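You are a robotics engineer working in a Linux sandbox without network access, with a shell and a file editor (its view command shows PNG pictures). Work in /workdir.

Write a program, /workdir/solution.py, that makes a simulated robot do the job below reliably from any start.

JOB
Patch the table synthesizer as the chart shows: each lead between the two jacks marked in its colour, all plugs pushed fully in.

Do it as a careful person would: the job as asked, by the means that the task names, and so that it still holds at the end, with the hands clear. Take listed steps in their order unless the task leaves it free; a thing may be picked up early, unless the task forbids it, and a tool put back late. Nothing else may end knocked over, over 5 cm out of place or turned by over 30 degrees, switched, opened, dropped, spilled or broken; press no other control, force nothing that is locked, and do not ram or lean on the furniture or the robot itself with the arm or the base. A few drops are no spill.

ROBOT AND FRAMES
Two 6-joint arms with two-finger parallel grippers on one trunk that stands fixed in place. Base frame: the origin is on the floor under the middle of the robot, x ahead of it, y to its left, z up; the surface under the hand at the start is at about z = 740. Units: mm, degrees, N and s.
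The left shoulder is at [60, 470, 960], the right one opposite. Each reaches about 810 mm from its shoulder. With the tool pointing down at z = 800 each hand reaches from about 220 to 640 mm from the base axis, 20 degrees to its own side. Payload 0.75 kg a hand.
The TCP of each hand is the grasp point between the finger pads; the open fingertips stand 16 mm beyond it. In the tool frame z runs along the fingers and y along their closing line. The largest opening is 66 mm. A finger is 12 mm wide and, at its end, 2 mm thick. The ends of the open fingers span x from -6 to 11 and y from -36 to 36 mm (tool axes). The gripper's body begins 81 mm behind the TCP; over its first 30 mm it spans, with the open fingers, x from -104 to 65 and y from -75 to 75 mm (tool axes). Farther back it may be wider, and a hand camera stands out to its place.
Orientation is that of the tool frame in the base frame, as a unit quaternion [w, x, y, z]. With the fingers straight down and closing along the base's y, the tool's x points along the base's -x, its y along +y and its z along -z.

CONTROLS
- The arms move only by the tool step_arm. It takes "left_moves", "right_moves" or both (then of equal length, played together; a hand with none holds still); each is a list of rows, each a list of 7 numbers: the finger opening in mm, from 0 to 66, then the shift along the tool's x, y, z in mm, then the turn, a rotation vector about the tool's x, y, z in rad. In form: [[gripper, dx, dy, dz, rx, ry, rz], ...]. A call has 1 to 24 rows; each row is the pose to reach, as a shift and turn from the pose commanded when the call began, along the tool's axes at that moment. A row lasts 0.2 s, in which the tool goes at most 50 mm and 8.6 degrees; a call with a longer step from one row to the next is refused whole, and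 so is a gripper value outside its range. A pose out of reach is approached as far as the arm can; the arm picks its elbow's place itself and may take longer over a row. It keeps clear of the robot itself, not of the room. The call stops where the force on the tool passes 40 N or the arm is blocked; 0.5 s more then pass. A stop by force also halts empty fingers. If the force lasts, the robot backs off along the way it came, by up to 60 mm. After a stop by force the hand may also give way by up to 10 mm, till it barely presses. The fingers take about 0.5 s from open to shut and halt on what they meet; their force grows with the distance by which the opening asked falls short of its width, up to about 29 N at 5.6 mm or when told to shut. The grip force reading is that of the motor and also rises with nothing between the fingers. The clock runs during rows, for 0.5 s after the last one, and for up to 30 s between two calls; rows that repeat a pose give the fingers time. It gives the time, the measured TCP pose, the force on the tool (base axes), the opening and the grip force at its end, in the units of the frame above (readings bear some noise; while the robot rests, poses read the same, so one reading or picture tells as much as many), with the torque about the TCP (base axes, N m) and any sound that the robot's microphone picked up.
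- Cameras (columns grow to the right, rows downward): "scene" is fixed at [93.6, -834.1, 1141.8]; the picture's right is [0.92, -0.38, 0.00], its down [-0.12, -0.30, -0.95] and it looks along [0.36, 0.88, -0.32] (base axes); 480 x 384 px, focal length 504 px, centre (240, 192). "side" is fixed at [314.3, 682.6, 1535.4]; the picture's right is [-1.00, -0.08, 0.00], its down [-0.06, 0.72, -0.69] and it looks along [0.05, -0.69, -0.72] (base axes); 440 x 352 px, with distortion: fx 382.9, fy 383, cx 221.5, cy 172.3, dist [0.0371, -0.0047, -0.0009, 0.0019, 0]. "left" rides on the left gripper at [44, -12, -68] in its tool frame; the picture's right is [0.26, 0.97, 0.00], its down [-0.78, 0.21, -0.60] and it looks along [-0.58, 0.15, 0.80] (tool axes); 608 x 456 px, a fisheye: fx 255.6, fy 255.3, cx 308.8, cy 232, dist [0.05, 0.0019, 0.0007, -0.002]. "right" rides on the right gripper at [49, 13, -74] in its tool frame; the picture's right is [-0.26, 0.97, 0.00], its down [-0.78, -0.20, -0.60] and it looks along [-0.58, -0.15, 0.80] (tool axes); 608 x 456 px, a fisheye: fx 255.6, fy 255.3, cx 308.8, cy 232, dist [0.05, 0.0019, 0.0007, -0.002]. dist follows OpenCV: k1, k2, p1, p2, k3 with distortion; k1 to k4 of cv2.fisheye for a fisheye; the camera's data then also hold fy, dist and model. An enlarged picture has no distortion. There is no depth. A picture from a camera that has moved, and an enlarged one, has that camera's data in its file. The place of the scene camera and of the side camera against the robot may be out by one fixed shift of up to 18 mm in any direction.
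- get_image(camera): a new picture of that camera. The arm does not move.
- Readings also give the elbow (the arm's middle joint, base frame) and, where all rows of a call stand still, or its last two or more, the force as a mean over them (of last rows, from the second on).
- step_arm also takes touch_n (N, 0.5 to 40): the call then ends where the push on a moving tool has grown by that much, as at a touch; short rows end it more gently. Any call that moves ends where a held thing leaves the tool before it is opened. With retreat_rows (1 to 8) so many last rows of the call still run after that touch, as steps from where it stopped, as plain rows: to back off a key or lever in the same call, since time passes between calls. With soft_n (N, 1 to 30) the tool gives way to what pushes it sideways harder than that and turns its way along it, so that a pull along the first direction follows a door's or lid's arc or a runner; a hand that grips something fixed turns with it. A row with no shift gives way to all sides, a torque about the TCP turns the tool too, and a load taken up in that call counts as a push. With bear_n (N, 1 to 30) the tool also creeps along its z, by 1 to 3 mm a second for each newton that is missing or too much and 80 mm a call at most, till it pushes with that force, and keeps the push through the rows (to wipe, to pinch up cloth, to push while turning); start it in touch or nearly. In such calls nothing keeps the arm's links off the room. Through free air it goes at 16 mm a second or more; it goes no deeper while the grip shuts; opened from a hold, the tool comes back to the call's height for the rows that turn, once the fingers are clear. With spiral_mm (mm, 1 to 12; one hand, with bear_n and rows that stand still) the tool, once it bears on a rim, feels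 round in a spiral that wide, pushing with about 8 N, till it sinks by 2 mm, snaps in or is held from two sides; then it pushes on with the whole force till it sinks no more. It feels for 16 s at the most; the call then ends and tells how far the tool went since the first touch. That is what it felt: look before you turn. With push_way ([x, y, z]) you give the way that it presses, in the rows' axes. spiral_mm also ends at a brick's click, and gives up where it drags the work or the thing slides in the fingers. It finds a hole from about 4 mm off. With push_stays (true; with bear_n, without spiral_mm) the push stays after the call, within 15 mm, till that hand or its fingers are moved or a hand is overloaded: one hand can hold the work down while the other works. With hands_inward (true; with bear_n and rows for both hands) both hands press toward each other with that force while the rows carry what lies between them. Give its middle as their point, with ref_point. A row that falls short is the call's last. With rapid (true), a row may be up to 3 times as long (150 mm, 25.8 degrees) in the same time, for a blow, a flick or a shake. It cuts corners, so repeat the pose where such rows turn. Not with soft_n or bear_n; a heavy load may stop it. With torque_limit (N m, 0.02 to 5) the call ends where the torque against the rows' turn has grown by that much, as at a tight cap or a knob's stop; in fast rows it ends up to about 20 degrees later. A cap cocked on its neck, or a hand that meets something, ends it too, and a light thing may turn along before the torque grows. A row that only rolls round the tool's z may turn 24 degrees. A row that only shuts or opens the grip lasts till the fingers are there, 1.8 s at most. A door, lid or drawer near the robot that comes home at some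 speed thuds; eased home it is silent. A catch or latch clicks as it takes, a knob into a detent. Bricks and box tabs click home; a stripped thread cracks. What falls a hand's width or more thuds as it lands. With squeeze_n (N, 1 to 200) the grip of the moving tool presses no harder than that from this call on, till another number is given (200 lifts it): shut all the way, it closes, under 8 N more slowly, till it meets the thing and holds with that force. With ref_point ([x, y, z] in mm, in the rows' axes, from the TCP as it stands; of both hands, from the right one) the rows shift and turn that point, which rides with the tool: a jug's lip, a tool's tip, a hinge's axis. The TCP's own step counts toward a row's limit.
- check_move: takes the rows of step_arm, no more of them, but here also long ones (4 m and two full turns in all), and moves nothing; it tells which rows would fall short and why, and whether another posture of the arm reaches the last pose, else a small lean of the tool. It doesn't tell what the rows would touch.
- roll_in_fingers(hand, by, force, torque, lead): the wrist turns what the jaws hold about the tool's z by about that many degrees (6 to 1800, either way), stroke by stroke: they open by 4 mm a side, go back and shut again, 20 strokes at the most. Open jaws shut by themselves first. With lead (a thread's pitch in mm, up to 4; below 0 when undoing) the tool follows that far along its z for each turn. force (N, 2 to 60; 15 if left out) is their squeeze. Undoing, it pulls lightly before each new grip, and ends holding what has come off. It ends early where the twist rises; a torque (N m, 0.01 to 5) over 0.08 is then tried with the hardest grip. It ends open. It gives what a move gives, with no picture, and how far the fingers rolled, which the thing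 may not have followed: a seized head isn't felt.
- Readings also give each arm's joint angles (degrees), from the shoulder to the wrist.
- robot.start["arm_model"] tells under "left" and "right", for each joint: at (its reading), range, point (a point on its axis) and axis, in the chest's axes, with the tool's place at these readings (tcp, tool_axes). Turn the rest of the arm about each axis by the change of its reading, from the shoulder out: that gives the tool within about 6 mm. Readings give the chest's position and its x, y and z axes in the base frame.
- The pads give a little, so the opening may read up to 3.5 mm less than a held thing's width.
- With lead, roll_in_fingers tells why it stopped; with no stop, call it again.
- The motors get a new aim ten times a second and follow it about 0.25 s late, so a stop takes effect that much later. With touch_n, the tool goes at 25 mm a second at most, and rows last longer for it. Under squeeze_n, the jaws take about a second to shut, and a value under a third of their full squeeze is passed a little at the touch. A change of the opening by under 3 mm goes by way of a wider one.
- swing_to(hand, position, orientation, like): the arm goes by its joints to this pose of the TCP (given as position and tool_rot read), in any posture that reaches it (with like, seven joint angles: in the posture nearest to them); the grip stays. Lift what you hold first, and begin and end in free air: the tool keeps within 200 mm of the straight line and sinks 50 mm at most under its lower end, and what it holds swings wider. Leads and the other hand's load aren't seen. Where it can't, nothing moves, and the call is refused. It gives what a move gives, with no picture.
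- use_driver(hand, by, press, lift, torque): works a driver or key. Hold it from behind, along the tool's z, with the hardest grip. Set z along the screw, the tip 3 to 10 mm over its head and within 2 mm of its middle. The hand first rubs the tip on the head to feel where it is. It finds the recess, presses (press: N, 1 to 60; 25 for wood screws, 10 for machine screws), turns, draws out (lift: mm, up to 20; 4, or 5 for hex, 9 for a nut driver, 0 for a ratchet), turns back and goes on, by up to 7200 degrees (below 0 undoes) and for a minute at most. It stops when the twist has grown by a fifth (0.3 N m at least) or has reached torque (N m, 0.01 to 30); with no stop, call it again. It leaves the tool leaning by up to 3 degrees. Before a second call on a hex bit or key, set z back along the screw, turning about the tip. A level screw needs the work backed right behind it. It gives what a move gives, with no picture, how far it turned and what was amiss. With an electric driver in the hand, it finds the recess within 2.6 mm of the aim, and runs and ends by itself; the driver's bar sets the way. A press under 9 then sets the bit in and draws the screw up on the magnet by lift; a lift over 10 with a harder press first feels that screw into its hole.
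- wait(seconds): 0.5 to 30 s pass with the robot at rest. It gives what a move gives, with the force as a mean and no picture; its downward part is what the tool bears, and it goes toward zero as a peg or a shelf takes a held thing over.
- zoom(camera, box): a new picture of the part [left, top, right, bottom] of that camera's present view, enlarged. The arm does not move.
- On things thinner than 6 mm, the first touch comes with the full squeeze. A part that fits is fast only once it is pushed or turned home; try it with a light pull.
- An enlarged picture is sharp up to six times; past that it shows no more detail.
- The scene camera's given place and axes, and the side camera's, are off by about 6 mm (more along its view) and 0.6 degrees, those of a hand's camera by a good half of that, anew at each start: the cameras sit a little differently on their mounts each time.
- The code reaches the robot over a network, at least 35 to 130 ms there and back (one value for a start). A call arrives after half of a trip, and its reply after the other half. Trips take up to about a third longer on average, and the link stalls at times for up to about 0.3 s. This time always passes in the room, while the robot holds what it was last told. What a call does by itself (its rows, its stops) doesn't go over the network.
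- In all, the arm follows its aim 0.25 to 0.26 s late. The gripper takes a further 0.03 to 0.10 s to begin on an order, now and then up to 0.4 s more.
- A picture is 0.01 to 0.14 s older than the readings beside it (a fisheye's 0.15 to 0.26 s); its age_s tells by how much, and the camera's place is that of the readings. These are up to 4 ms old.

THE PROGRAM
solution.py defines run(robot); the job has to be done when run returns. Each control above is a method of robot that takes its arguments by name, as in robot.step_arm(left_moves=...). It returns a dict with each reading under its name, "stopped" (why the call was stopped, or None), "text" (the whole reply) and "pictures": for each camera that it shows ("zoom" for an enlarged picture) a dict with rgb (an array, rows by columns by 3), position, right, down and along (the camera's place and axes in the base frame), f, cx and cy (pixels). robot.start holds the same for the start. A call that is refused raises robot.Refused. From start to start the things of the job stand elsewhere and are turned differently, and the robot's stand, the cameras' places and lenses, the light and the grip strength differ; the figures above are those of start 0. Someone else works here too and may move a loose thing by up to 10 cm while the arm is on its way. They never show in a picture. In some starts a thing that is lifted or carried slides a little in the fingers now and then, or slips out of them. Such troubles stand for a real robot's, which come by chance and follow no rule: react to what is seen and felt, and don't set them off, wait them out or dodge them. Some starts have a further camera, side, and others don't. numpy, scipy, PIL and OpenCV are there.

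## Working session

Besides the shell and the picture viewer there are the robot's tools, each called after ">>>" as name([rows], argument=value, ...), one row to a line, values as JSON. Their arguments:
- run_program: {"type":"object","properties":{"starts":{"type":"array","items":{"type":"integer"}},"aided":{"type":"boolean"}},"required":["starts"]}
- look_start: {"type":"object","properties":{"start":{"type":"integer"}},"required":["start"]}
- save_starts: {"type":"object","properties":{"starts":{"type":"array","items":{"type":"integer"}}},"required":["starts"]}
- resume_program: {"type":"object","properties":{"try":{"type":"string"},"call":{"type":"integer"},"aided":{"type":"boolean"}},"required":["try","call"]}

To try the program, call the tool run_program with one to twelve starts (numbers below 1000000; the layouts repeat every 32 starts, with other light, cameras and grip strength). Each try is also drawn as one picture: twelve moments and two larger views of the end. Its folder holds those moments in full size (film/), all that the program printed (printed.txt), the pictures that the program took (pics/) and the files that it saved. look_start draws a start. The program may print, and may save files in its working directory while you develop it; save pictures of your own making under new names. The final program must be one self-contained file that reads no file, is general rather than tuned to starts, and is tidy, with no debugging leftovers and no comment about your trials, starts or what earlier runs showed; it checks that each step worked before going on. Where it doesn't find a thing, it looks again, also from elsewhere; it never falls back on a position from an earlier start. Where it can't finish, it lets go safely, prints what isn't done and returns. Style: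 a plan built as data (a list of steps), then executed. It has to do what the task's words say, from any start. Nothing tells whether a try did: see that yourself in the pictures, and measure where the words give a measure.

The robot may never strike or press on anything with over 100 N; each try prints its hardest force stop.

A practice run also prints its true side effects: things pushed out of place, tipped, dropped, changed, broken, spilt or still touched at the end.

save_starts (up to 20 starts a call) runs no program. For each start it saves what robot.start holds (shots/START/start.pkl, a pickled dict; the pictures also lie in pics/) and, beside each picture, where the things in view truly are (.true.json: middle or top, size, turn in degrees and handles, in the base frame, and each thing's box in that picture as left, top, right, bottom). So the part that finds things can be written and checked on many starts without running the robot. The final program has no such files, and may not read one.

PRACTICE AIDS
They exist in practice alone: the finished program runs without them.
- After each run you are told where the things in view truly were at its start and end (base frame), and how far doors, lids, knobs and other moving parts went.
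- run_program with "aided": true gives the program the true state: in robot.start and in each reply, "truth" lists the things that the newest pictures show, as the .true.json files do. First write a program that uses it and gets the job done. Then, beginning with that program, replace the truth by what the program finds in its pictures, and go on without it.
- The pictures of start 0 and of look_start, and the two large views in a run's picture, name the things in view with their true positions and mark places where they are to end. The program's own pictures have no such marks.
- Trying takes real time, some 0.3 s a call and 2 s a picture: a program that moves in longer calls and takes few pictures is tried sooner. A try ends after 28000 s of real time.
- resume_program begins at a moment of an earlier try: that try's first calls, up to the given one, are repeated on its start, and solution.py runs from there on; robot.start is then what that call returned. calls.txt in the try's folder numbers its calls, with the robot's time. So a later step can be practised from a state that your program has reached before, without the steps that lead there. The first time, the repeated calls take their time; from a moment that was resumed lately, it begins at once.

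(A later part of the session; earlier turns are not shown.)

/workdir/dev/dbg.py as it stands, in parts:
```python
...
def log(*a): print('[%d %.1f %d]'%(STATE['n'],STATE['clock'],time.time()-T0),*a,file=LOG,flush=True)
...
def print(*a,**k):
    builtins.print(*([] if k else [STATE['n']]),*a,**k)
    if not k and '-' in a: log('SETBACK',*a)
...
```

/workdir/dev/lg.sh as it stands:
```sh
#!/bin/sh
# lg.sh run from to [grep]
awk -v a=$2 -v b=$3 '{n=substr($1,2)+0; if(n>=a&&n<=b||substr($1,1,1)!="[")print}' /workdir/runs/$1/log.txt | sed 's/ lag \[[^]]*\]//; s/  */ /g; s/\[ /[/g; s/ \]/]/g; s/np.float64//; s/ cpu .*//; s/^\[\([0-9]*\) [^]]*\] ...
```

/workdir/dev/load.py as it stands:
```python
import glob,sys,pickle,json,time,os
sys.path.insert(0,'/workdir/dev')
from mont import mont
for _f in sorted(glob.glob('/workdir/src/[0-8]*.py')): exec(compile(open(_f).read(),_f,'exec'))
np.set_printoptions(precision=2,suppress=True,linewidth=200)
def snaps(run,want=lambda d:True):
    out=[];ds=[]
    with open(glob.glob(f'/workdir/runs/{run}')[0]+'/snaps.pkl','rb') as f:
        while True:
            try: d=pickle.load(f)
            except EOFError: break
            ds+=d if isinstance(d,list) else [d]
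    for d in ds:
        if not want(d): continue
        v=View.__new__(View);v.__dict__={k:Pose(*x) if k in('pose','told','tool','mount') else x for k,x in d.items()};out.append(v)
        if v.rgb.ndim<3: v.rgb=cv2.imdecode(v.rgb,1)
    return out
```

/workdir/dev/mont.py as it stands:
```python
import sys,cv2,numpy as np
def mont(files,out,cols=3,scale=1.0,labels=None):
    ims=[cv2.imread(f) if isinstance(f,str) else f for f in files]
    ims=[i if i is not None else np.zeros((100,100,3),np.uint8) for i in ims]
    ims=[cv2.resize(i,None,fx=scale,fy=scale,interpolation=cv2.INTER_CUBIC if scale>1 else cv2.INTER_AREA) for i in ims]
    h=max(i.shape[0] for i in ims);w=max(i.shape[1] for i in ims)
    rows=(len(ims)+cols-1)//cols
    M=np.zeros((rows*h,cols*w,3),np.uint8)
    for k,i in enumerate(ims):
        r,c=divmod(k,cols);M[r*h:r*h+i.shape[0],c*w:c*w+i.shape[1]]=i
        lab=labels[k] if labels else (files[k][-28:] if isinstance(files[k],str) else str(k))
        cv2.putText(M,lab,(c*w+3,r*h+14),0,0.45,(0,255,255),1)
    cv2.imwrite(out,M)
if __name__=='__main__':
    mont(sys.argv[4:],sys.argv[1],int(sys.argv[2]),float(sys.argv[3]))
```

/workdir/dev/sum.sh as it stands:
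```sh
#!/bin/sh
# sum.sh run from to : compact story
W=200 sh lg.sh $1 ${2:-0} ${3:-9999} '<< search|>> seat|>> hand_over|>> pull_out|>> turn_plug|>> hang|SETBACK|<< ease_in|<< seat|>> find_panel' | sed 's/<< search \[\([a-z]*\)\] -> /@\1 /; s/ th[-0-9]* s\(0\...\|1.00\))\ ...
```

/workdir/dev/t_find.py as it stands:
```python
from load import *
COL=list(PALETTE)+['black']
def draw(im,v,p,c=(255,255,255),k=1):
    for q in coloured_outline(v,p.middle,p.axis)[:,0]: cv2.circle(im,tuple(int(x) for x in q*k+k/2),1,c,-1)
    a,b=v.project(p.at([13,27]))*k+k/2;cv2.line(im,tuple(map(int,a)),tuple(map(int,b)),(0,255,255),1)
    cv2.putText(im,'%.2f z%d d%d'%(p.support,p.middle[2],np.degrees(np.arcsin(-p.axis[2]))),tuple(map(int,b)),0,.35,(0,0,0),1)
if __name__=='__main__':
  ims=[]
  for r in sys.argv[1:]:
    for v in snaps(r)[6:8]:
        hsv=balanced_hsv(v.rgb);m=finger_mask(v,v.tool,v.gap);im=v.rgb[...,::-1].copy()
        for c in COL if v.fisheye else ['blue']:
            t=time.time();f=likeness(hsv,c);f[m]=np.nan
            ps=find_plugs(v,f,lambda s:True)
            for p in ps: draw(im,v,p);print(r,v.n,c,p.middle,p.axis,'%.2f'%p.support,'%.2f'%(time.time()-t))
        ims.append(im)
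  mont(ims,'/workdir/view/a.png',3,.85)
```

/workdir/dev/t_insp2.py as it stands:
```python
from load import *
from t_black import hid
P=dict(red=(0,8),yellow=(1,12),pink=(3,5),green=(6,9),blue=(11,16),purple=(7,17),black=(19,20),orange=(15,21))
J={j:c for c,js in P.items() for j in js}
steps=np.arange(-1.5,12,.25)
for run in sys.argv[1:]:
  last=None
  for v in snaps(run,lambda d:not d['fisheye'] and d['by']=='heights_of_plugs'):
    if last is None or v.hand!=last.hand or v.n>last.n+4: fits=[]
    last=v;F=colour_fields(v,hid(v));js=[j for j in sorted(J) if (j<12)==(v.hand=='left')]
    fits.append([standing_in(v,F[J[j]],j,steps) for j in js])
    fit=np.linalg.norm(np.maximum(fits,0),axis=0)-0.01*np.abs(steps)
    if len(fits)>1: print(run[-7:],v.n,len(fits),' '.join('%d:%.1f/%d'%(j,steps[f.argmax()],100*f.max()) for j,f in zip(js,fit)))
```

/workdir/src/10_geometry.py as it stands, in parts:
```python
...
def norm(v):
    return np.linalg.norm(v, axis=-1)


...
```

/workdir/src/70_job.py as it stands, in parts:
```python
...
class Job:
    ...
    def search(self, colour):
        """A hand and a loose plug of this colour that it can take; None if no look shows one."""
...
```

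View /workdir/view/a.png

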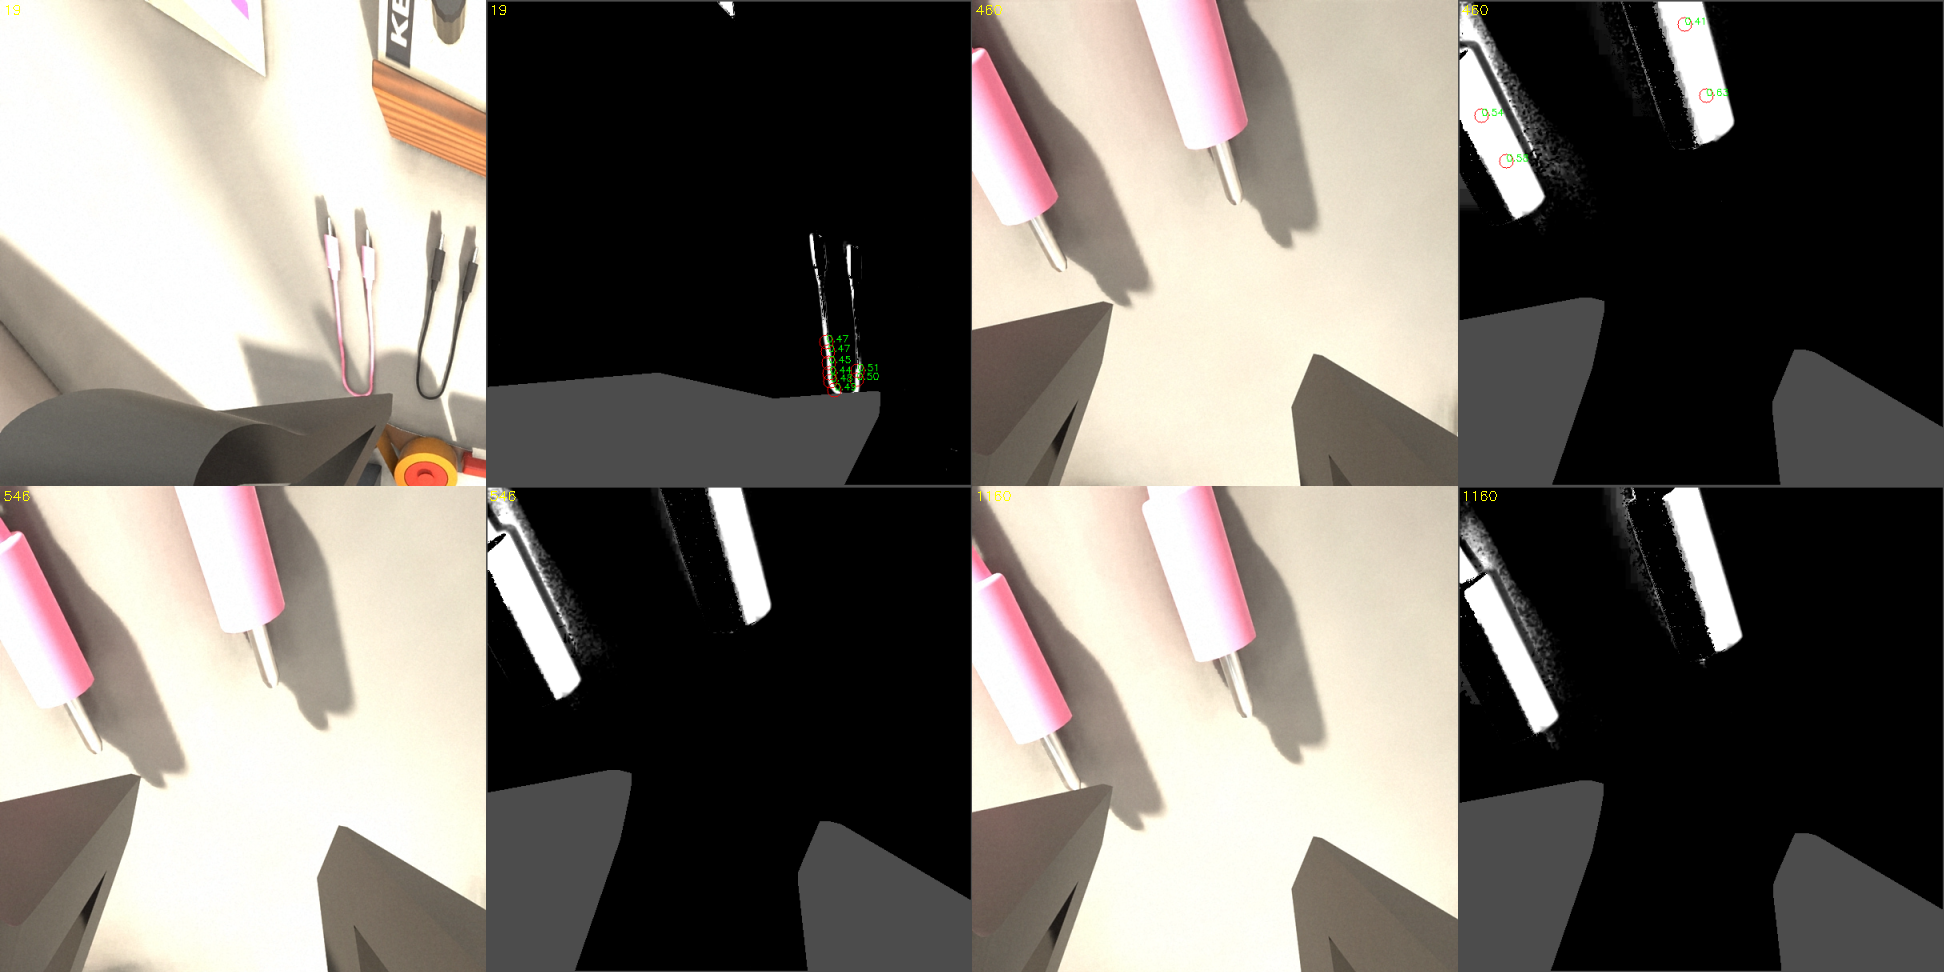

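```bash
cd /workdir/dev; for s in 226 235 236 228; do echo == $s; sh sum.sh 026_start$s | grep -B1 -A1 -E "SETBACK|None" | cut -c1-200; done; cat wat.py
```

```text
== 226
196 @pink [l, [197 173 -48] [-0.09 -0.99 -0.06] 0.92 turn hang 217 seat5l th38 T OK
235 @pink [l, [192 116 -42] [0.77 -0.45 -0.45] 0.71 252 SETBACK patch pink - the fingers stand 5.5 mm apart, which is not a plug
294 @pink None 294 pull5l hang 309 seat5l th42 T OK
329 @pink [l, [52 101 8.6] [-0.97 -0.14 -0.21] 0.75 338 SETBACK patch pink - the fingers stand 1.6 mm apart, which is not a plug
365 @pink [l, [44 126 6.1] [-0.82 0.58 0.01] 0.79 372 SETBACK patch pink - the fingers stand 0.0 mm apart, which is not a plug
401 @pink [l, [43 127 6.4] [-0.82 0.57 0.03] 0.76 406 SETBACK patch pink - the plug is not where it was seen
444 @pink None 444 pull5l hang 459 seat5l th40 T OK
488 @pink [l, [-30 97 6.4] [-1. -0.05 -0.03] 0.58 turn 502 seat3l th40 T OK
== 235
140 @yellow [l, [-91 259 -49] [-0.08 -1. 0.] 0.87 turn hang 160 seat1l th42 T OK
176 @yellow [l, [73 244 -39] [-0.26 0.79 -0.55] 0.85 182 SETBACK patch yellow - the fingers stand 0.6 mm apart, which is not a plug
191 @yellow [l, [65 275 -45] [-0.41 0.85 -0.33] 0.87 turn 210 seat12l th40 T OK
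--
362 @blue [l, [-106 176 -48] [-0.55 -0.83 -0.1] 0.97 turn hang 380 seat11l th44 T OK
401 @blue [l, [22 151 21] [-0.2 0.58 -0.79] 0.75 403 SETBACK patch blue - the plug is not where it was seen
421 @blue [l, [23 150 21] [-0.21 0.61 -0.76] 0.73 423 SETBACK patch blue - the plug is not where it was seen
453 @blue None 453 pull11l hang turn 484 seat11l th43 T OK
500 @blue [l, [-5.5 156 16] [-0.73 0.36 -0.58] 0.91 508 RELAY 511 FINDPANEL T 524 pull17r 535 seat16r th39 T OK
--
653 @black [l, [21 274 -47] [-0.27 -0.95 -0.18] 0.97 turn 668 RELAY hang T 683 pull15r hang 698 seat20r th40 T OK
730 @black [r, [160 -201 -36] [0.47 -0.56 -0.68] 0.59 738 SETBACK patch black - the fingers stand 0.0 mm apart, which is not a plug
768 @black [r, [153 -202 -23] [0.17 0.91 -0.38] 0.58 780 SETBACK patch black - the fingers stand 0.0 mm apart, which is not a plug
829 @black None 829 pull20r hang turn 857 seat20r th44 T OK
873 @black [r, [101 -268 -41] [0.11 -0.87 -0.48] 1.00 turn 889 seat19r th40 T OK
== 236
557 @black [l, [94 253 -45] [-0.24 -0.92 -0.3] 0.80 turn 572 RELAY hang T 586 pull15r hang 601 seat20r th42 T OK
632 @black [r, [111 -191 -31] [-0.34 -0.32 -0.89] 0.68 634 SETBACK patch black - the plug is not where it was seen
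660 @black [r, [111 -191 -30] [-0.3 -0.28 -0.91] 0.64 662 SETBACK patch black - the plug is not where it was seen
709 @black None 709 pull20r 724 SETBACK patch black - the plug is stuck
761 @black [r, [41 -222 -47] [-0.97 0.18 0.17] 0.68 turn hang 781 seat20r th42 T OK
== 228
349 @blue [l, [-148 263 -48] [-0.04 -1. 0.08] 0.95 turn hang 369 seat11l th41 T OK
386 @blue [l, [54 191 -30] [0.15 0.39 -0.91] 0.87 turn 402 RELAY T 415 pull17r 420 SETBACK patch blue - the fingers stand 0.0 mm apart, which is not a plug
429 @blue [r, [-14 -54 19] [0.17 -0.72 -0.68] 0.95 437 seat16r th42 T OK
# wat.py run [n...] : debug scene zooms (last one if no n)
import sys,glob,json,numpy as np
from mont import mont
fs=[];args=sys.argv[1:]
def scene(run):
    out=[]
    for f in sorted(glob.glob(f'/workdir/runs/{run}/pics/*zoom*.json'),key=lambda f:int(f.split('/')[-1].split('_')[0])):
        p=json.load(open(f))['position']
        if np.linalg.norm(np.subtract(p,json.load(open(f'/workdir/runs/{run}/pics/000_scene.json'))['position']))<5: out.append(f[:-4]+'png')
    return out
for i,a in enumerate(args):
    if 'start' in a:
        S=scene(a)
        if i+1==len(args) or 'start' in args[i+1]: fs.append(S[-1])
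    elif a=='all': fs+=S
    else: fs.append(S[int(a)])
c=2 if len(fs)<=4 else 3 if len(fs)<=9 else 4
mont(fs,'/workdir/view/a.png',c,{2:1.4,3:1,4:.85}[c])
```

```bash
cd /workdir/dev; timeout 560 python3 t_insp2.py $(cd ../runs; ls -d 026_*) 2>&1 | cut -c1-220
```

```text
tart107 671 2 12:0.0/67 15:0.2/97 16:-0.2/57 17:0.0/56 19:-1.5/51 20:-1.5/44 21:0.0/70
tart107 678 2 0:-0.2/56 1:0.0/53 3:0.5/100 5:0.2/63 6:0.0/73 7:0.2/93 8:0.0/57 9:0.0/80 11:0.0/84
tart224 615 2 12:0.5/74 15:0.2/109 16:0.0/60 17:0.0/76 19:-0.5/102 20:-1.5/41 21:0.0/98
tart224 622 2 0:0.0/60 1:0.0/58 3:0.0/119 5:0.0/57 6:0.0/76 7:-0.2/106 8:-0.2/51 9:0.0/85 11:0.0/97
tart225 649 2 12:0.0/54 15:0.0/119 16:0.0/65 17:0.0/61 19:-0.5/96 20:-1.5/36 21:0.0/91
tart225 656 2 0:0.0/55 1:-0.2/61 3:0.0/85 5:0.0/60 6:-0.2/82 7:0.0/98 8:0.0/55 9:-0.2/79 11:0.0/98
tart226 894 2 12:0.0/58 15:-0.2/76 16:0.5/65 17:0.0/67 19:-0.8/89 20:-1.0/37 21:-0.2/79
tart226 901 2 0:0.0/57 1:-0.2/54 3:-0.5/88 5:-0.5/45 6:-0.2/72 7:0.0/94 8:-0.5/51 9:-0.5/60 11:0.0/80
tart228 692 2 12:0.0/52 15:0.0/110 16:0.2/58 17:0.0/79 19:-0.5/103 20:-0.8/50 21:0.0/91
tart228 699 2 0:0.0/59 1:-0.2/56 3:0.2/105 5:0.0/68 6:-0.2/91 7:0.0/107 8:-0.2/50 9:0.0/84 11:0.2/101
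tart235 554 2 12:0.0/65 15:0.0/0 16:0.2/70 17:0.0/0 19:-1.5/27 20:-1.5/8 21:0.0/0
tart235 561 2 0:-0.2/53 1:0.0/76 3:0.0/0 5:0.0/67 6:0.0/94 7:0.0/0 8:0.0/68 9:-0.2/87 11:0.0/85
tart235 564 3 0:0.0/88 1:0.0/96 3:0.0/0 5:0.2/92 6:0.0/114 7:0.0/0 8:0.0/77 9:-0.2/103 11:0.0/107
tart235 567 4 0:-0.2/102 1:0.0/108 3:0.0/0 5:0.2/99 6:0.0/129 7:0.0/0 8:0.0/91 9:-0.2/123 11:0.0/127
tart235 980 2 12:0.8/62 15:0.0/114 16:0.0/53 17:0.0/74 19:-0.8/101 20:-0.8/41 21:0.0/72
tart235 987 2 0:-0.2/53 1:-0.5/69 3:0.0/0 5:0.2/69 6:0.0/75 7:0.0/102 8:0.0/63 9:-0.2/88 11:-0.2/91
tart235 1021 2 0:0.0/54 1:0.0/82 3:0.2/95 5:0.2/63 6:0.0/75 7:0.0/106 8:0.0/47 9:0.0/83 11:0.0/94
tart235 1028 2 12:0.5/61 15:-0.2/97 16:0.0/49 17:0.0/76 19:-0.8/104 20:-1.2/45 21:0.0/65
tart236 893 2 12:1.2/60 15:0.0/80 16:0.0/46 17:0.5/46 19:-1.2/51 20:-0.8/26 21:0.0/71
tart236 896 3 12:1.2/66 15:0.0/111 16:0.0/61 17:0.5/59 19:-1.0/67 20:-1.0/54 21:0.0/96
tart236 903 2 0:0.0/51 1:0.0/68 3:0.0/97 5:-0.2/50 6:0.0/41 7:-0.2/80 8:-0.5/41 9:0.0/58 11:-0.2/82
tart240 724 2 12:0.2/43 15:-0.2/112 16:0.5/61 17:0.5/63 19:-0.8/96 20:-1.5/26 21:0.2/79
tart240 727 3 12:1.2/52 15:-0.2/138 16:0.5/73 17:0.2/79 19:-1.0/117 20:-1.5/61 21:0.0/104
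tart240 734 2 0:0.0/55 1:0.5/50 3:-0.2/99 5:0.2/58 6:-0.2/72 7:-0.5/79 8:-0.2/53 9:0.0/62 11:0.0/68
tart254 660 2 12:0.0/70 15:-0.2/104 16:0.2/45 17:0.0/79 19:-0.8/103 20:-1.5/46 21:0.0/89
tart254 667 2 0:-0.5/61 1:-0.5/72 3:-0.2/111 5:0.5/51 6:-0.2/80 7:0.0/87 8:-0.2/46 9:-0.2/78 11:0.0/78
tart259 661 2 12:0.0/57 15:-0.2/98 16:0.2/68 17:-0.2/73 19:-1.2/84 20:-1.0/45 21:0.0/93
tart259 668 2 0:0.0/53 1:-0.2/60 3:0.0/95 5:0.0/57 6:0.0/79 7:0.0/102 8:-0.5/46 9:-0.2/77 11:0.0/101
start31 993 2 12:0.0/62 15:0.0/105 16:0.2/40 17:0.0/66 19:-0.8/78 20:-1.5/40 21:0.0/74
start31 1000 2 0:-0.2/49 1:0.5/63 3:0.0/0 5:0.0/0 6:-0.2/75 7:0.0/93 8:0.0/42 9:0.2/79 11:0.0/88
_start8 683 2 12:0.0/58 15:0.0/116 16:0.0/63 17:0.0/79 19:-0.8/70 20:-0.8/25 21:-0.2/97
_start8 686 3 12:0.0/71 15:0.0/141 16:0.0/84 17:0.0/99 19:-1.0/80 20:-1.0/54 21:-0.2/121
_start8 693 2 0:0.0/55 1:-0.5/59 3:-0.2/107 5:0.0/42 6:-0.5/74 7:-0.2/101 8:0.0/46 9:0.0/70 11:-0.2/89
```

```bash
cd /workdir/dev; python3 show.py 026_start236 632-634 662 026_start235 401-403 730-737 
```

```text
(no output)
```

View /workdir/view/a.png

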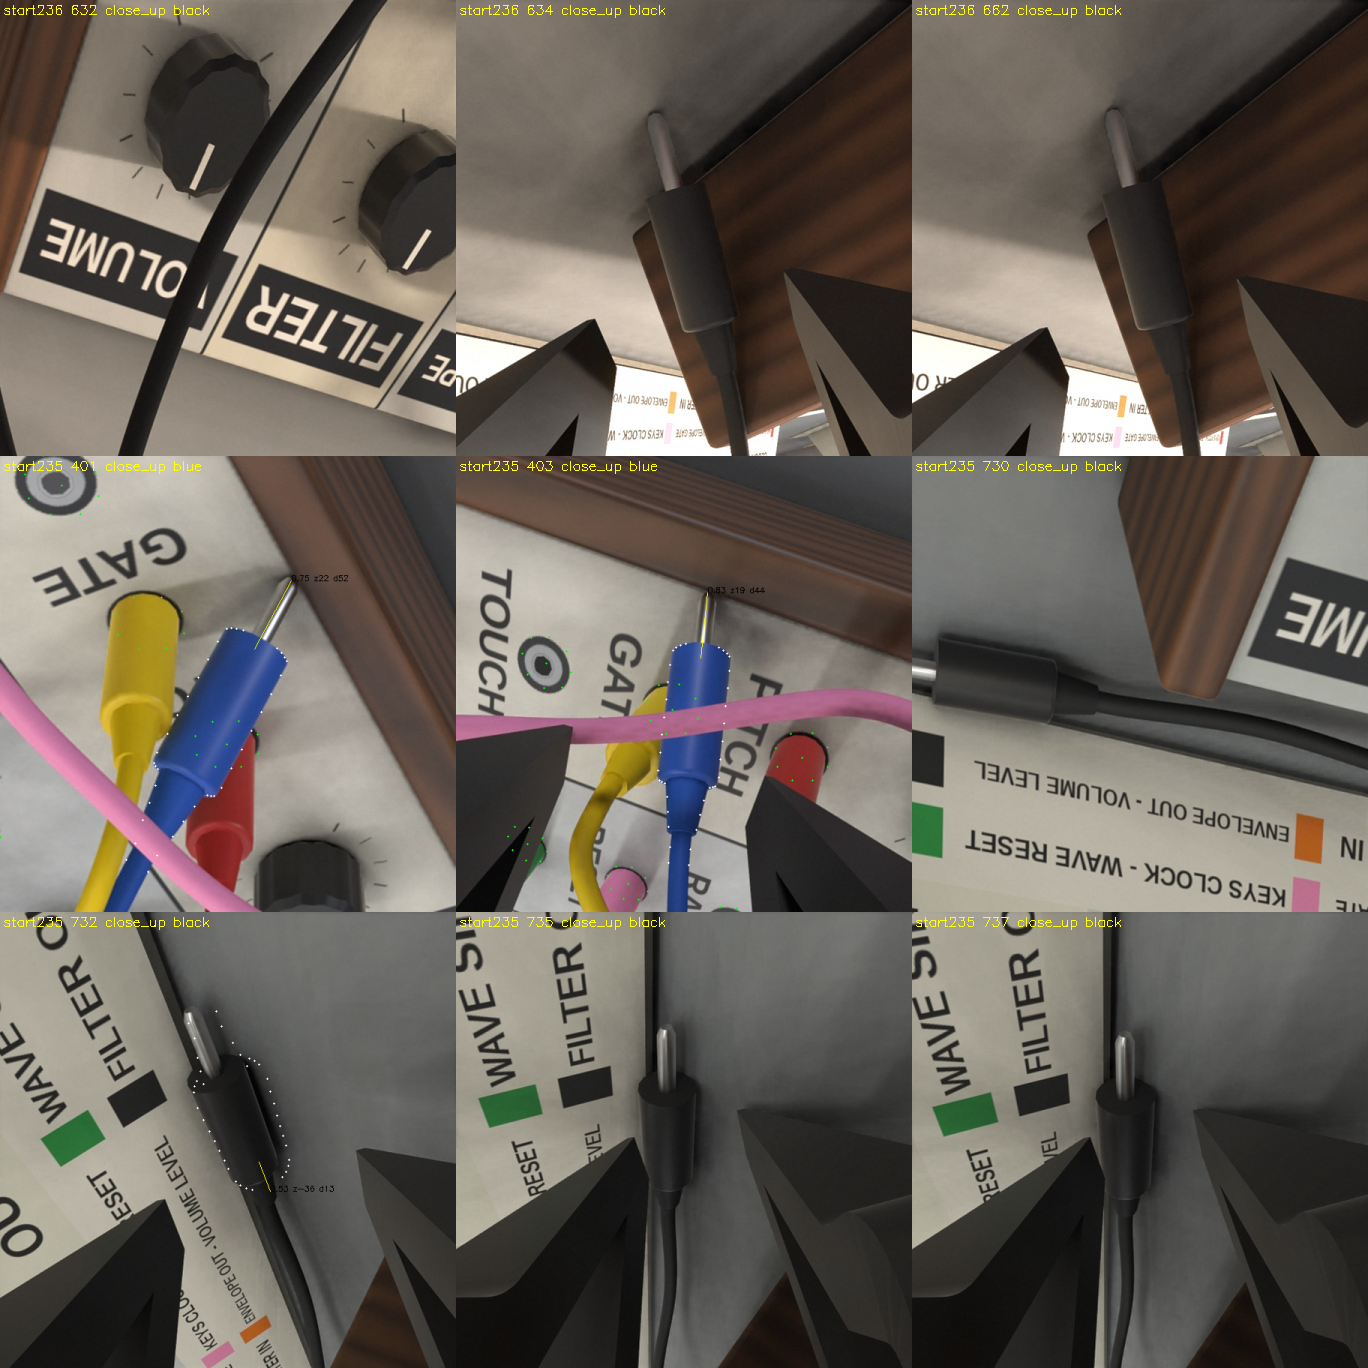

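```bash
cd /workdir/dev; grep -h -E "hang_out|<< search|<< seat" ../runs/026_start235/log.txt | head -12 | cut -c1-200; cat > st_land.py <<'E'
import re,glob,sys,collections,numpy as np
D=collections.defaultdict(list)
for f in sorted(sum((glob.glob(f'/workdir/runs/{r}_*/log.txt') for r in sys.argv[1:]),[])):
    land=None;jack=None
    for l in open(f):
        m=re.search(r'>> hang_out \[(\w), ([-\d.]+), ([-\d.]+)',l)
        if m: land=(float(m[2]),float(m[3]));jack=None
        m=re.search(r'<< seat .*, (\d+), (\w+)\]',l)
        if m and land: jack=(int(m[1]),m[2])
        m=re.search(r'<< search \[(\w+)\] -> (.*)',l)
        if m and land and jack and m[1]==jack[1]:
            p=re.search(r'Plug\(\[(.*?)\]',m[2])
            D[jack].append((f.split('/')[-2].replace('_start','/'),land,[float(x) for x in p[1].split()] if p else None))
            land=jack=None
for j,L in sorted(D.items()):
    print(j,len(L));print('   ',' '.join('%d>(%d,%d)'%(l[0],p[0],p[1]) if p else '%d>None'%l[0] for r,l,p in L))
E
python3 st_land.py 018 019 020 021 022 026
```

```text
[47 49.0 122] << search [red] -> [r, Plug([ -65.5 -250.8  -47.7] [ 0.34  0.93 -0.14] th113 s0.92)] cpu 0.60
[63 75.5 175] >> hang_out [r, 70.0, -240.0]
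[66 81.5 187] << hang_out [r, 70.0, -240.0] -> None cpu 0.05
[80 95.5 222] << seat [r, Plug([ 5.5 -0.1  6.3] [ 0.65 -0.01  0.76] th41 s0.67), 8, red] -> None cpu 0.34
[84 99.4 231] << search [red] -> [r, Plug([  82.5 -191.5  -33.2] [-0.1  -0.59 -0.8 ] th-173 s0.81)] cpu 0.45
[136 161.8 364] << seat [l, Plug([7.1 0.1 7. ] [ 0.67 -0.01  0.75] th42 s0.65), 0, red] -> None cpu 0.38
[140 164.9 371] << search [yellow] -> [l, Plug([-91.8 259.6 -49.5] [-0.08 -1.    0.  ] th-89 s0.87)] cpu 0.55
[156 189.8 425] >> hang_out [l, 0.0, 240.0]
[159 195.8 440] << hang_out [l, 0.0, 240.0] -> None cpu 0.05
[172 208.2 475] << seat [l, Plug([5.3 0.2 6.5] [0.67 0.01 0.74] th42 s0.55), 1, yellow] -> None cpu 0.33
[176 212.5 484] << search [yellow] -> [l, Plug([ 73.4 244.  -39.7] [-0.26  0.79 -0.55] th-154 s0.85)] cpu 0.46
[191 231.5 528] << search [yellow] -> [l, Plug([ 65.6 275.1 -45.6] [-0.41  0.85 -0.33] th-129 s0.87)] cpu 0.46
(0, 'red') 5
    40>(84,216) 70>(79,215) 20>(60,217) 70>(103,234) 50>(69,221)
(1, 'yellow') 38
    20>(79,234) 20>(79,237) 20>(71,219) 70>(90,257) 20>(86,243) 20>(73,242) 10>(50,255) 20>(36,254) 20>(26,246) 10>(61,223) -10>(-21,188) 20>(71,266) -10>(26,251) 0>(62,225) 0>(47,221) 0>(35,285) 20>(110,256) 30>(52,267) -10>(52,221) -10>(24,254) 20>(67,220) 20>(12,258) 70>(171,238) -10>(50,221) 20>(103,240) -10>(40,218) 70>(103,255) 30>(40,256) 60>(95,273) 0>(73,244) 20>(79,233) 10>(81,229) 50>(83,204) 0>(30,245) 20>None 20>None 20>(67,228) 20>(83,235)
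(5, 'pink') 34
    20>(69,233) 20>(45,231) 20>(43,208) 20>(52,302) 10>(16,209) 20>(39,209) 20>(39,208) 10>(29,213) -10>(21,209) 20>(41,209) -10>(28,217) 0>(26,222) 0>(15,208) 0>(22,209) 30>(90,155) -10>(20,223) -10>(28,208) 20>(39,210) 20>(110,43) 70>(2,84) -10>(18,240) 20>(55,236) -10>(12,210) 70>(69,223) 30>(192,116) 30>(52,101) 30>(-30,97) 60>(49,224) 0>(18,208) 20>(34,211) 10>(30,239) 50>(75,210) 0>(16,213) 20>(31,212)
(6, 'green') 4
    -10>(6,208) -10>(37,229) -10>(22,225) -10>(7,235)
(8, 'red') 32
    10>(59,-195) 10>(59,-197) 10>(56,-191) 50>None 50>(59,-118) 0>(51,-190) 70>(82,-192) 0>(49,-198) 50>(102,-191) 50>(100,-192) 50>(76,-191) 10>(53,-191) 70>(98,-189) 10>(59,-192) -10>(68,-192) -10>(77,-192) -10>(63,-191) 70>(80,-192) 30>(92,-191) 20>(61,-191) 0>(79,-191) 50>(74,-191) 70>(82,-192) 30>(75,-192) 10>(84,-192) 0>(78,-192) 70>(82,-191) 70>(84,-192) 30>(74,-191) -10>(52,-191) 40>(90,-193) 50>(101,-191)
(9, 'green') 31
    10>(40,-189) 10>(40,-189) 20>(43,-191) 0>(40,-190) 70>(59,-194) 0>(38,-192) 20>(49,-191) 20>(63,-192) 40>(62,-191) 0>(46,-192) -10>(28,-190) 10>(50,-192) -10>(55,-191) -10>(24,-191) -10>(58,-189) -10>(32,-191) 20>(62,-193) 10>(42,-191) 0>(72,-191) 20>(64,-190) -10>(62,-192) -10>(32,-192) 20>(61,-192) -10>(30,-191) 0>(56,-191) 70>(62,-192) -10>(35,-191) -10>(38,-190) -10>(35,-192) -10>(61,-191) 50>(65,-191)
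(11, 'blue') 36
    -10>(32,217) -10>(15,179) -10>(60,220) -10>(3,209) -10>(20,215) -10>(-20,206) -10>(-3,207) -10>(34,215) -10>(36,192) -10>(-10,212) -10>(-12,204) -10>(-32,193) -10>(19,215) -10>(45,229) -10>(31,209) -10>(-13,214) -10>(-8,209) -10>(5,219) -10>(30,232) -10>(27,216) -10>(-9,192) -10>(-4,210) -10>(-11,202) -10>(18,220) -10>(40,192) -10>(-22,209) -10>(-4,207) 60>(54,191) -10>(22,151) -10>(-5,156) -10>(41,216) -10>(-11,206) -10>(6,208) -10>(-1,207) -10>(28,234) -10>(37,218)
(16, 'blue') 1
    50>(81,-192)
(17, 'purple') 34
    10>(14,-211) 10>(22,-208) 20>(48,-207) 0>(44,-255) 70>(59,-235) 0>(18,-208) 20>(44,-207) 50>(67,-226) 0>(5,-211) -10>(9,-208) 10>(29,-230) -10>(21,-228) -10>(24,-236) -10>(24,-228) 70>(60,-236) 20>(34,-209) 10>(69,-223) 0>(36,-224) 20>(67,-219) -10>(11,-212) -10>(21,-211) 20>(66,-232) 70>(68,-239) 20>(70,-202) -10>(3,-212) -10>(21,-228) 0>(27,-208) 70>(144,-183) 70>(121,-203) 20>(57,-229) 70>(78,-212) -10>(13,-212) 70>(63,-231) 70>(83,-211)
(20, 'black') 37
    10>(34,-234) 50>(100,-252) 0>(-50,-61) 70>(116,-269) 0>None 0>(41,-202) 40>(60,-227) 40>(-47,-68) 50>(97,-280) 0>(59,-236) 70>(110,-272) 10>(71,-226) -10>(34,-226) 70>(-8,-164) -10>(17,-225) 70>(113,-268) 30>(76,-239) 10>(54,-207) 0>(64,-268) 50>(90,-258) 70>(86,-228) 70>(131,-148) 50>(75,-211) 70>(69,-207) 30>(40,-220) -10>(56,-244) -10>(54,-221) 0>(8,-126) 70>(160,-201) 70>(101,-268) 70>(111,-191) 70>(127,-293) 50>(-23,-126) 70>(120,-246) 70>(141,-215) 70>(58,-228) 70>(-4,-162)
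(21, 'orange') 34
    20>(29,-250) 40>(69,-209) 20>(-23,-286) 20>(58,-264) 20>(55,-213) 40>(70,-216) 40>(63,-246) 20>(42,-230) 20>(36,-229) 20>(77,-207) 20>(75,-233) 20>(56,-211) 20>(45,-234) 20>(51,-205) 20>(53,-260) 20>(44,-250) 20>(52,-211) 20>(51,-256) 20>(41,-257) 20>(115,-252) 20>(87,-213) 20>(39,-240) 20>(79,-214) 20>(39,-209) 20>(36,-259) 20>(64,-212) 20>(54,-215) 20>(60,-262) 20>(73,-215) 20>(44,-244) 20>(36,-259) 20>(45,-236) 20>(75,-212) 20>(61,-220)
```

```bash
cd /workdir/dev; grep -n -E "WATCH|watch" dbg.py | head; W=170 sh lg.sh 026_start226 196 252 "move|hang|SETB|turn_plug|held_plug" | head -70
```

```text
32:def watch(cal,X,size,cam='scene'):
82:    if WATCH: watch(s.calibration,[0,0,0],520)
95:WATCH=1
198 l move [190.8 172.6 -15.1] err [-0.1 -1.5 2.] [-0.4 0.2 -0.1] F [1.2, -0.8, 2.4] gap 31.9 0.0 strain 0.0 {'rest': 1, 'opening': 32}
200 l move [193.9 171.7 -27.5] err [1.5 -1.9 3.] [-0.6 -0.2 0.2] F [-3.0, 1.6, 1.5] gap 20.9 0.0 strain 0.0 {'opening': 21, 'pace': 12}
201 l move [200.1 173.2 -46.7] err [2.7 -0.5 1.1] [-0.3 -0.3 0.1] F [-8.3, 4.5, 1.1] gap 21.0 0.3 strain 0.2 {'pace': 8, 'push': array([0., 0., 0.])}
202 l move [199.8 173.3 -46.9] err [2.4 -0.4 1.] [-0.2 -0.2 0.1] F [4.0, -1.9, 0.4] gap 20.6 0.1 strain 0.2 {'pace': 8, 'push': array([-2. , 0.58, -1.1])}
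203 l move [198.5 173.5 -46.7] err [0. 0. 0.] [0. 0. 0.] F [0.3, 0.1, 0.8] gap 10.6 32.9 strain 0.3 {'opening': 0, 'squeeze_n': 200}
204 l move [196.4 173.3 -12.6] err [0.8 -0.3 -0.5] [0.2 0.6 -0.3] F [1.5, -0.1, -2.6] gap 10.6 32.6 strain 0.0 {'pace': 20}
204 >> turn_plug [l, None]
206 l move [111.8 192.2 100.1] err [-0.1 -0.9 -2.9] [0.2 0.2 0.3] F [0.8, -0.6, 1.5] gap 10.6 33.2 strain 0.0 {'rest': 1, 'pace': 32}
208 l move [111.9 193.3 36.1] err [-0.1 0.2 -1.9] [0.4 0.1 0.1] F [0.2, -0.4, 1.1] gap 10.6 32.8 strain 0.0 {'pace': 32}
209 l move [112.1 191.8 13.6] err [0.1 -0.2 -1.4] [-0.1 0.1 0.1] F [1.3, -0.6, 1.3] gap 11.2 5.8 strain 0.0 {'squeeze_n': 4, 'rest': 1}
210 l move [112. 187.8 -19.8] err [0. 3.3 -0.8] [0. 0.2 0.1] F [-6.1, 6.1, 3.5] gap 11.6 3.5 strain 0.0 {'pace': 6, 'push': array([0., 0., 0.])}
211 l move [110.4 196.6 -18.2] err [-1.6 0.6 -1.2] [0. 0.2 -0.2] F [6.2, -2.5, -3.0] gap 10.6 32.7 strain 0.0 {'squeeze_n': 200, 'pace': 6}
212 l move [110.3 200.1 51.5] err [-1.7 0.2 -1.5] [-0.3 -0.2 -0.1] F [-0.4, 0.1, -3.2] gap 10.6 33.5 strain 0.0 
212 << turn_plug [l, None] -> None
213 << held_plug [l, Plug([5.7 0. 7.9] [0.64 0. 0.77] th40 s0.00)] -> Plug([5.7 -0.1 8.1] [0.62 0. 0.78] th38 s0.59)
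213 >> hang_out [l, 30.0, 240.0]
214 l move [108. 200.3 267.4] err [-2.2 0.1 -2.6] [0.5 0.2 -0.] F [4.6, -3.8, 1.5] gap 10.6 32.8 strain 0.0 {'pace': 30}
215 l move [29.6 240.3 271.8] err [-0.4 0.2 1.8] [-0. -0.2 0.4] F [3.2, -2.8, 1.2] gap 10.6 32.6 strain 0.0 {'pace': 30}
216 l move [29.2 240.7 133.7] err [-0.8 0.7 3.7] [0. -0.1 0.2] F [0.3, -1.1, 1.8] gap 10.6 33.5 strain 0.3 {'pace': 30}
216 << hang_out [l, 30.0, 240.0] -> None
217 << held_plug [l, Plug([5.7 -0.1 8.1] [0.62 0. 0.78] th38 s0.59)] -> Plug([5.8 -0.1 8.] [0.62 -0. 0.79] th38 s0.53)
218 l move [5. 86.9 59.4] err [2.2 -1.5 1.] [0.2 -0.5 -0.] F [0.4, -1.1, 1.5] gap 10.6 32.5 strain 0.0 {'rest': 1, 'pace': 32}
220 l move [21.3 82.8 36.6] err [1.4 0. 2.1] [0. -0.3 0.1] F [-3.2, 3.3, 1.5] gap 10.6 32.3 strain 0.0 {'pace': 15, 'rest': 1}
222 << held_plug [l, Plug([5.8 -0.1 8.] [0.62 -0. 0.79] th38 s0.53)] -> Plug([6. -0.1 7.8] [0.62 -0. 0.78] th38 s0.57)
223 l move [20.5 83.3 29.1] err [0.3 0.6 -0.2] [0.1 -0.2 -0.1] F [0.5, -1.0, 1.9] gap 10.6 32.7 strain 0.0 {'pace': 3}
224 l move [19.7 82.9 23.4] err [-0.5 0.1 -1.9] [0.3 -0. -0.1] F [-4.9, 4.2, 3.5] gap 10.6 32.2 strain 0.0 {'pace': 3, 'push': array([-0., -0., -2.])}
225 l move [19.3 83. 13.1] err [-0.8 0.2 0.8] [0.2 -0.1 -0.3] F [-2.3, -0.4, 16.4] gap 10.6 32.8 strain 0.0 {'pace': 3, 'push': array([0, 0, -10])}
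226 l move [19.4 83. 12.9] err [0.1 -0.1 -0.2] [0.2 0.1 -0.2] F [-3.0, 4.2, 4.1] gap 10.6 33.5 strain 0.0 {'push': array([0., 0., 0.])}
227 l move [20.2 82.6 13.9] err [0. 0. 0.] [0. 0. 0.] F [0.0, -0.3, 0.0] gap 20.6 0.0 strain 0.0 {'opening': 21}
228 l move [-32.9 98.9 113.9] err [0.2 -1.1 -0.5] [0.1 0.1 -0.2] F [0.1, -0.3, -2.4] gap 20.6 0.0 strain 0.0 {'pace': 25}
230 l move [37. 295.9 141.] err [0.9 -0.1 -0.7] [-0.6 0.2 -0.3] F [0.2, -1.1, 1.9] gap 65.8 0.0 strain 0.0 {'rest': 1, 'opening': 66}
233 l move [33.3 224.6 138.] err [-0.5 1. -2.3] [0.1 0.3 -0.2] F [0.8, -0.8, 2.1] gap 65.8 0.1 strain 0.0 {'rest': 1, 'opening': 66}
239 l move [187.9 132.9 -19.7] err [-0.5 -2.3 0.6] [-0. -0.3 -0.] F [-0.2, 1.0, 1.3] gap 31.8 0.2 strain 0.0 {'rest': 1, 'opening': 32}
241 l move [181.6 127. -18.2] err [-2.8 -1.4 -3.1] [0.1 0.3 0.1] F [-0.5, -0.4, 1.0] gap 31.8 0.2 strain 2.2 {'rest': 1, 'opening': 32}
243 l move [187.3 122.1 -27.1] err [-0.1 0.2 1.] [-0. 0.2 -0.2] F [-7.2, 3.9, 0.9] gap 20.8 0.0 strain 1.9 {'opening': 21, 'pace': 12}
244 l move [194. 115.6 -43.8] err [2.4 -0.2 0.7] [-0.1 -0.4 -0.3] F [-7.8, 4.7, 1.6] gap 20.8 0.1 strain 2.5 {'pace': 8, 'push': array([0., 0., 0.])}
245 l move [192.2 115.6 -45.4] err [0.7 -0.2 -0.9] [-0.1 0.1 -0.3] F [7.8, -4.9, -2.0] gap 20.8 0.1 strain 2.6 {'pace': 8, 'push': array([-2. , 0.25, -1.])}
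247 l move [206.4 103.2 -39.4] err [-2.6 4.2 5.1] [-0.1 -0.4 -0.2] F [-3.7, 3.1, 0.9] gap 20.8 0.0 strain inf {'pace': 8, 'push': array([0., 0., 0.])}
248 l move [206.5 102.1 -40.6] err [-2.5 3.1 3.8] [-0.1 -0.5 -0.1] F [-2.0, 2.2, 1.8] gap 20.8 0.1 strain inf {'pace': 8, 'push': array([2., -2., -2.])}
250 l move [206.5 101.8 -40.8] err [-16.3 12.4 3.6] [-0.1 -0.5 -0.1] F [-1.4, 1.3, 2.4] gap 20.8 0.1 strain inf {'pace': 8, 'push': array([0., 0., 0.])}
251 l move [206.1 101.6 -43.5] err [-16.6 12.1 1.] [-0.1 -0.3 0.1] F [-9.2, 4.4, 0.8] gap 20.8 0.0 strain inf {'pace': 8, 'push': array([2., -2., -2.])}
252 l move [206. 101.5 -43.7] err [0. 0. 0.] [0. 0. 0.] F [-2.9, 2.4, 1.3] gap 5.5 32.9 strain inf {'opening': 0, 'squeeze_n': 200}
252 SETBACK patch pink - the fingers stand 5.5 mm apart, which is not a plug
```

```bash
cd /workdir/dev; sed -n 28,110p dbg.py | cut -c1-220; python3 - <<'E'
import glob,json,numpy as np
run='026_start226'
p0=json.load(open(f'/workdir/runs/{run}/pics/000_scene.json'))['position']
print([f.split('/')[-1][:4] for f in sorted(glob.glob(f'/workdir/runs/{run}/pics/*zoom*.json'),key=lambda f:int(f.split('/')[-1].split('_')[0])) if np.linalg.norm(np.subtract(json.load(open(f))['position'],p0))<5])
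E
python3 show.py 026_start226 193-199 219 231 234
```

```text
def take_bearings(s,v,j,sh):
    g=v.pose;ok=_tb(s,v,j,sh);e=g.twist_to(v.pose);st=s.calibration.state
    log(s.name[0],'bearings',ok,e[:3].round(1),np.degrees(e[3:]),sh,'panel',st[:3].round(1),np.degrees(st[3]).round(2));return ok
Hand.take_bearings=take_bearings
def watch(cal,X,size,cam='scene'):
    r=STATE['robot'];v=View(r.start['pictures'][cam]);X=cal.panel(cal.state)(X);u=v.project(X);h=size/2*v.focal[0]/norm(X-v.pose.p)
    H,W=v.rgb.shape[:2]
    try: r.zoom(camera=cam,box=[int(x) for x in (max(0,u[0]-h*1.25),max(0,u[1]-h),min(W,u[0]+h*1.25),min(H,u[1]+h))])
    except r.Refused as e: log('refused',e)
def dump():
    def plain(x): return (x.R,x.p) if isinstance(x,Pose) else x
    pickle.dump([{k:plain(x) for k,x in v.__dict__.items() if k not in('hsv','fields')} for v in SNAPS],open('snaps.pkl','wb'))
def fmt(x):
    if isinstance(x,Plug): return 'Plug(%s %s th%.0f s%.2f)'%(x.middle.round(1),x.axis,slant_of(x),x.support)
    if isinstance(x,Hand): return x.name[0]
    if isinstance(x,Pose): return 'Pose(%s z%s)'%(x.p.round(),x.R[:,2])
    if isinstance(x,(list,tuple)): return '['+', '.join(map(fmt,x))+']'
    if isinstance(x,View) or isinstance(x,np.ndarray) and x.size>50: return ''
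    if isinstance(x,float): return '%.1f'%x
    return str(x)
def trace(cls,*names,enter=False):
    for n in names:
        def w(f,n=n):
            def g(s,*a,**k):
                if enter: log('>>',n,fmt(a))
                t=time.process_time();r=f(s,*a,**k);log('<<',n,fmt(a),'->',fmt(r),'cpu %.2f'%(time.process_time()-t));return r
            return g
        setattr(cls,n,w(getattr(cls,n)))
trace(Job,'plug_in','search','pick','turn_plug','seat','hand_over','pull_out','hang_out','recover','find_panel','inspect',enter=True)
trace(Job,'close_up','draw_up','held_plug','ease_in','heights_of_plugs','order','sight');trace(Bench,'grasp','ledge');trace(Hand,'sight_fingertips')
def dump():
    def plain(x): return (x.R,x.p) if isinstance(x,Pose) else x
    with open('snaps.pkl','ab') as f:
        for v in SNAPS:
            d={k:plain(x) for k,x in v.__dict__.items()};d['rgb']=cv2.imencode('.jpg',v.rgb,[1,97,cv2.IMWRITE_JPEG_SAMPLING_FACTOR,cv2.IMWRITE_JPEG_SAMPLING_FACTOR_444])[1];pickle.dump(d,f)
    SNAPS.clear()

CALLS=open('calls.pkl','wb')
_play=Hand.play
def play(s,aims,options):
    q0=s.angles;ok=_play(s,aims,options)
    pickle.dump(dict(n=STATE['n'],hand=s.name,q0=q0,q=s.angles,aims=np.array([s.linkage.joints(a) for a in aims]),options=options,opening=s.opening,tag=STATE.get('tag'),by=sys._getframe(3).f_code.co_name,
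        reply={k:v for k,v in s.reply.items() if k not in('pictures','truth')}),CALLS);CALLS.flush();return ok
Hand.play=play

def wrap(n,before=None,after=None):
    f=getattr(Job,n)
    def g(s,*a,**k):
        if before: before(s,*a)
        r=f(s,*a,**k)
        if after: after(s,*a)
        return r
    g.__name__=n;setattr(Job,n,g)
def _w(s,*a):
    if WATCH: watch(s.calibration,[0,0,0],520)
    dump()
wrap('plug_in',lambda s,c:STATE.update(tag=c),_w);wrap('recover',_w);wrap('inspect',lambda s:STATE.update(tag='inspect'),_w)
wrap('order',lambda s:log(s.whereabouts,s.sureness,s.crossings))
import builtins
def print(*a,**k):
    builtins.print(*([] if k else [STATE['n']]),*a,**k)
    if not k and '-' in a: log('SETBACK',*a)
_run=run
def run(robot):
    try: _run(Spy(robot))
    except Exception: log(traceback.format_exc());print('EXC')
    dump()
WATCH=1
['089_', '145_', '185_', '223_', '262_', '288_', '363_', '380_', '416_', '451_', '520_', '564_', '603_', '637_', '678_', '706_', '745_', '774_', '839_', '873_', '909_', '947_', '961_']
```

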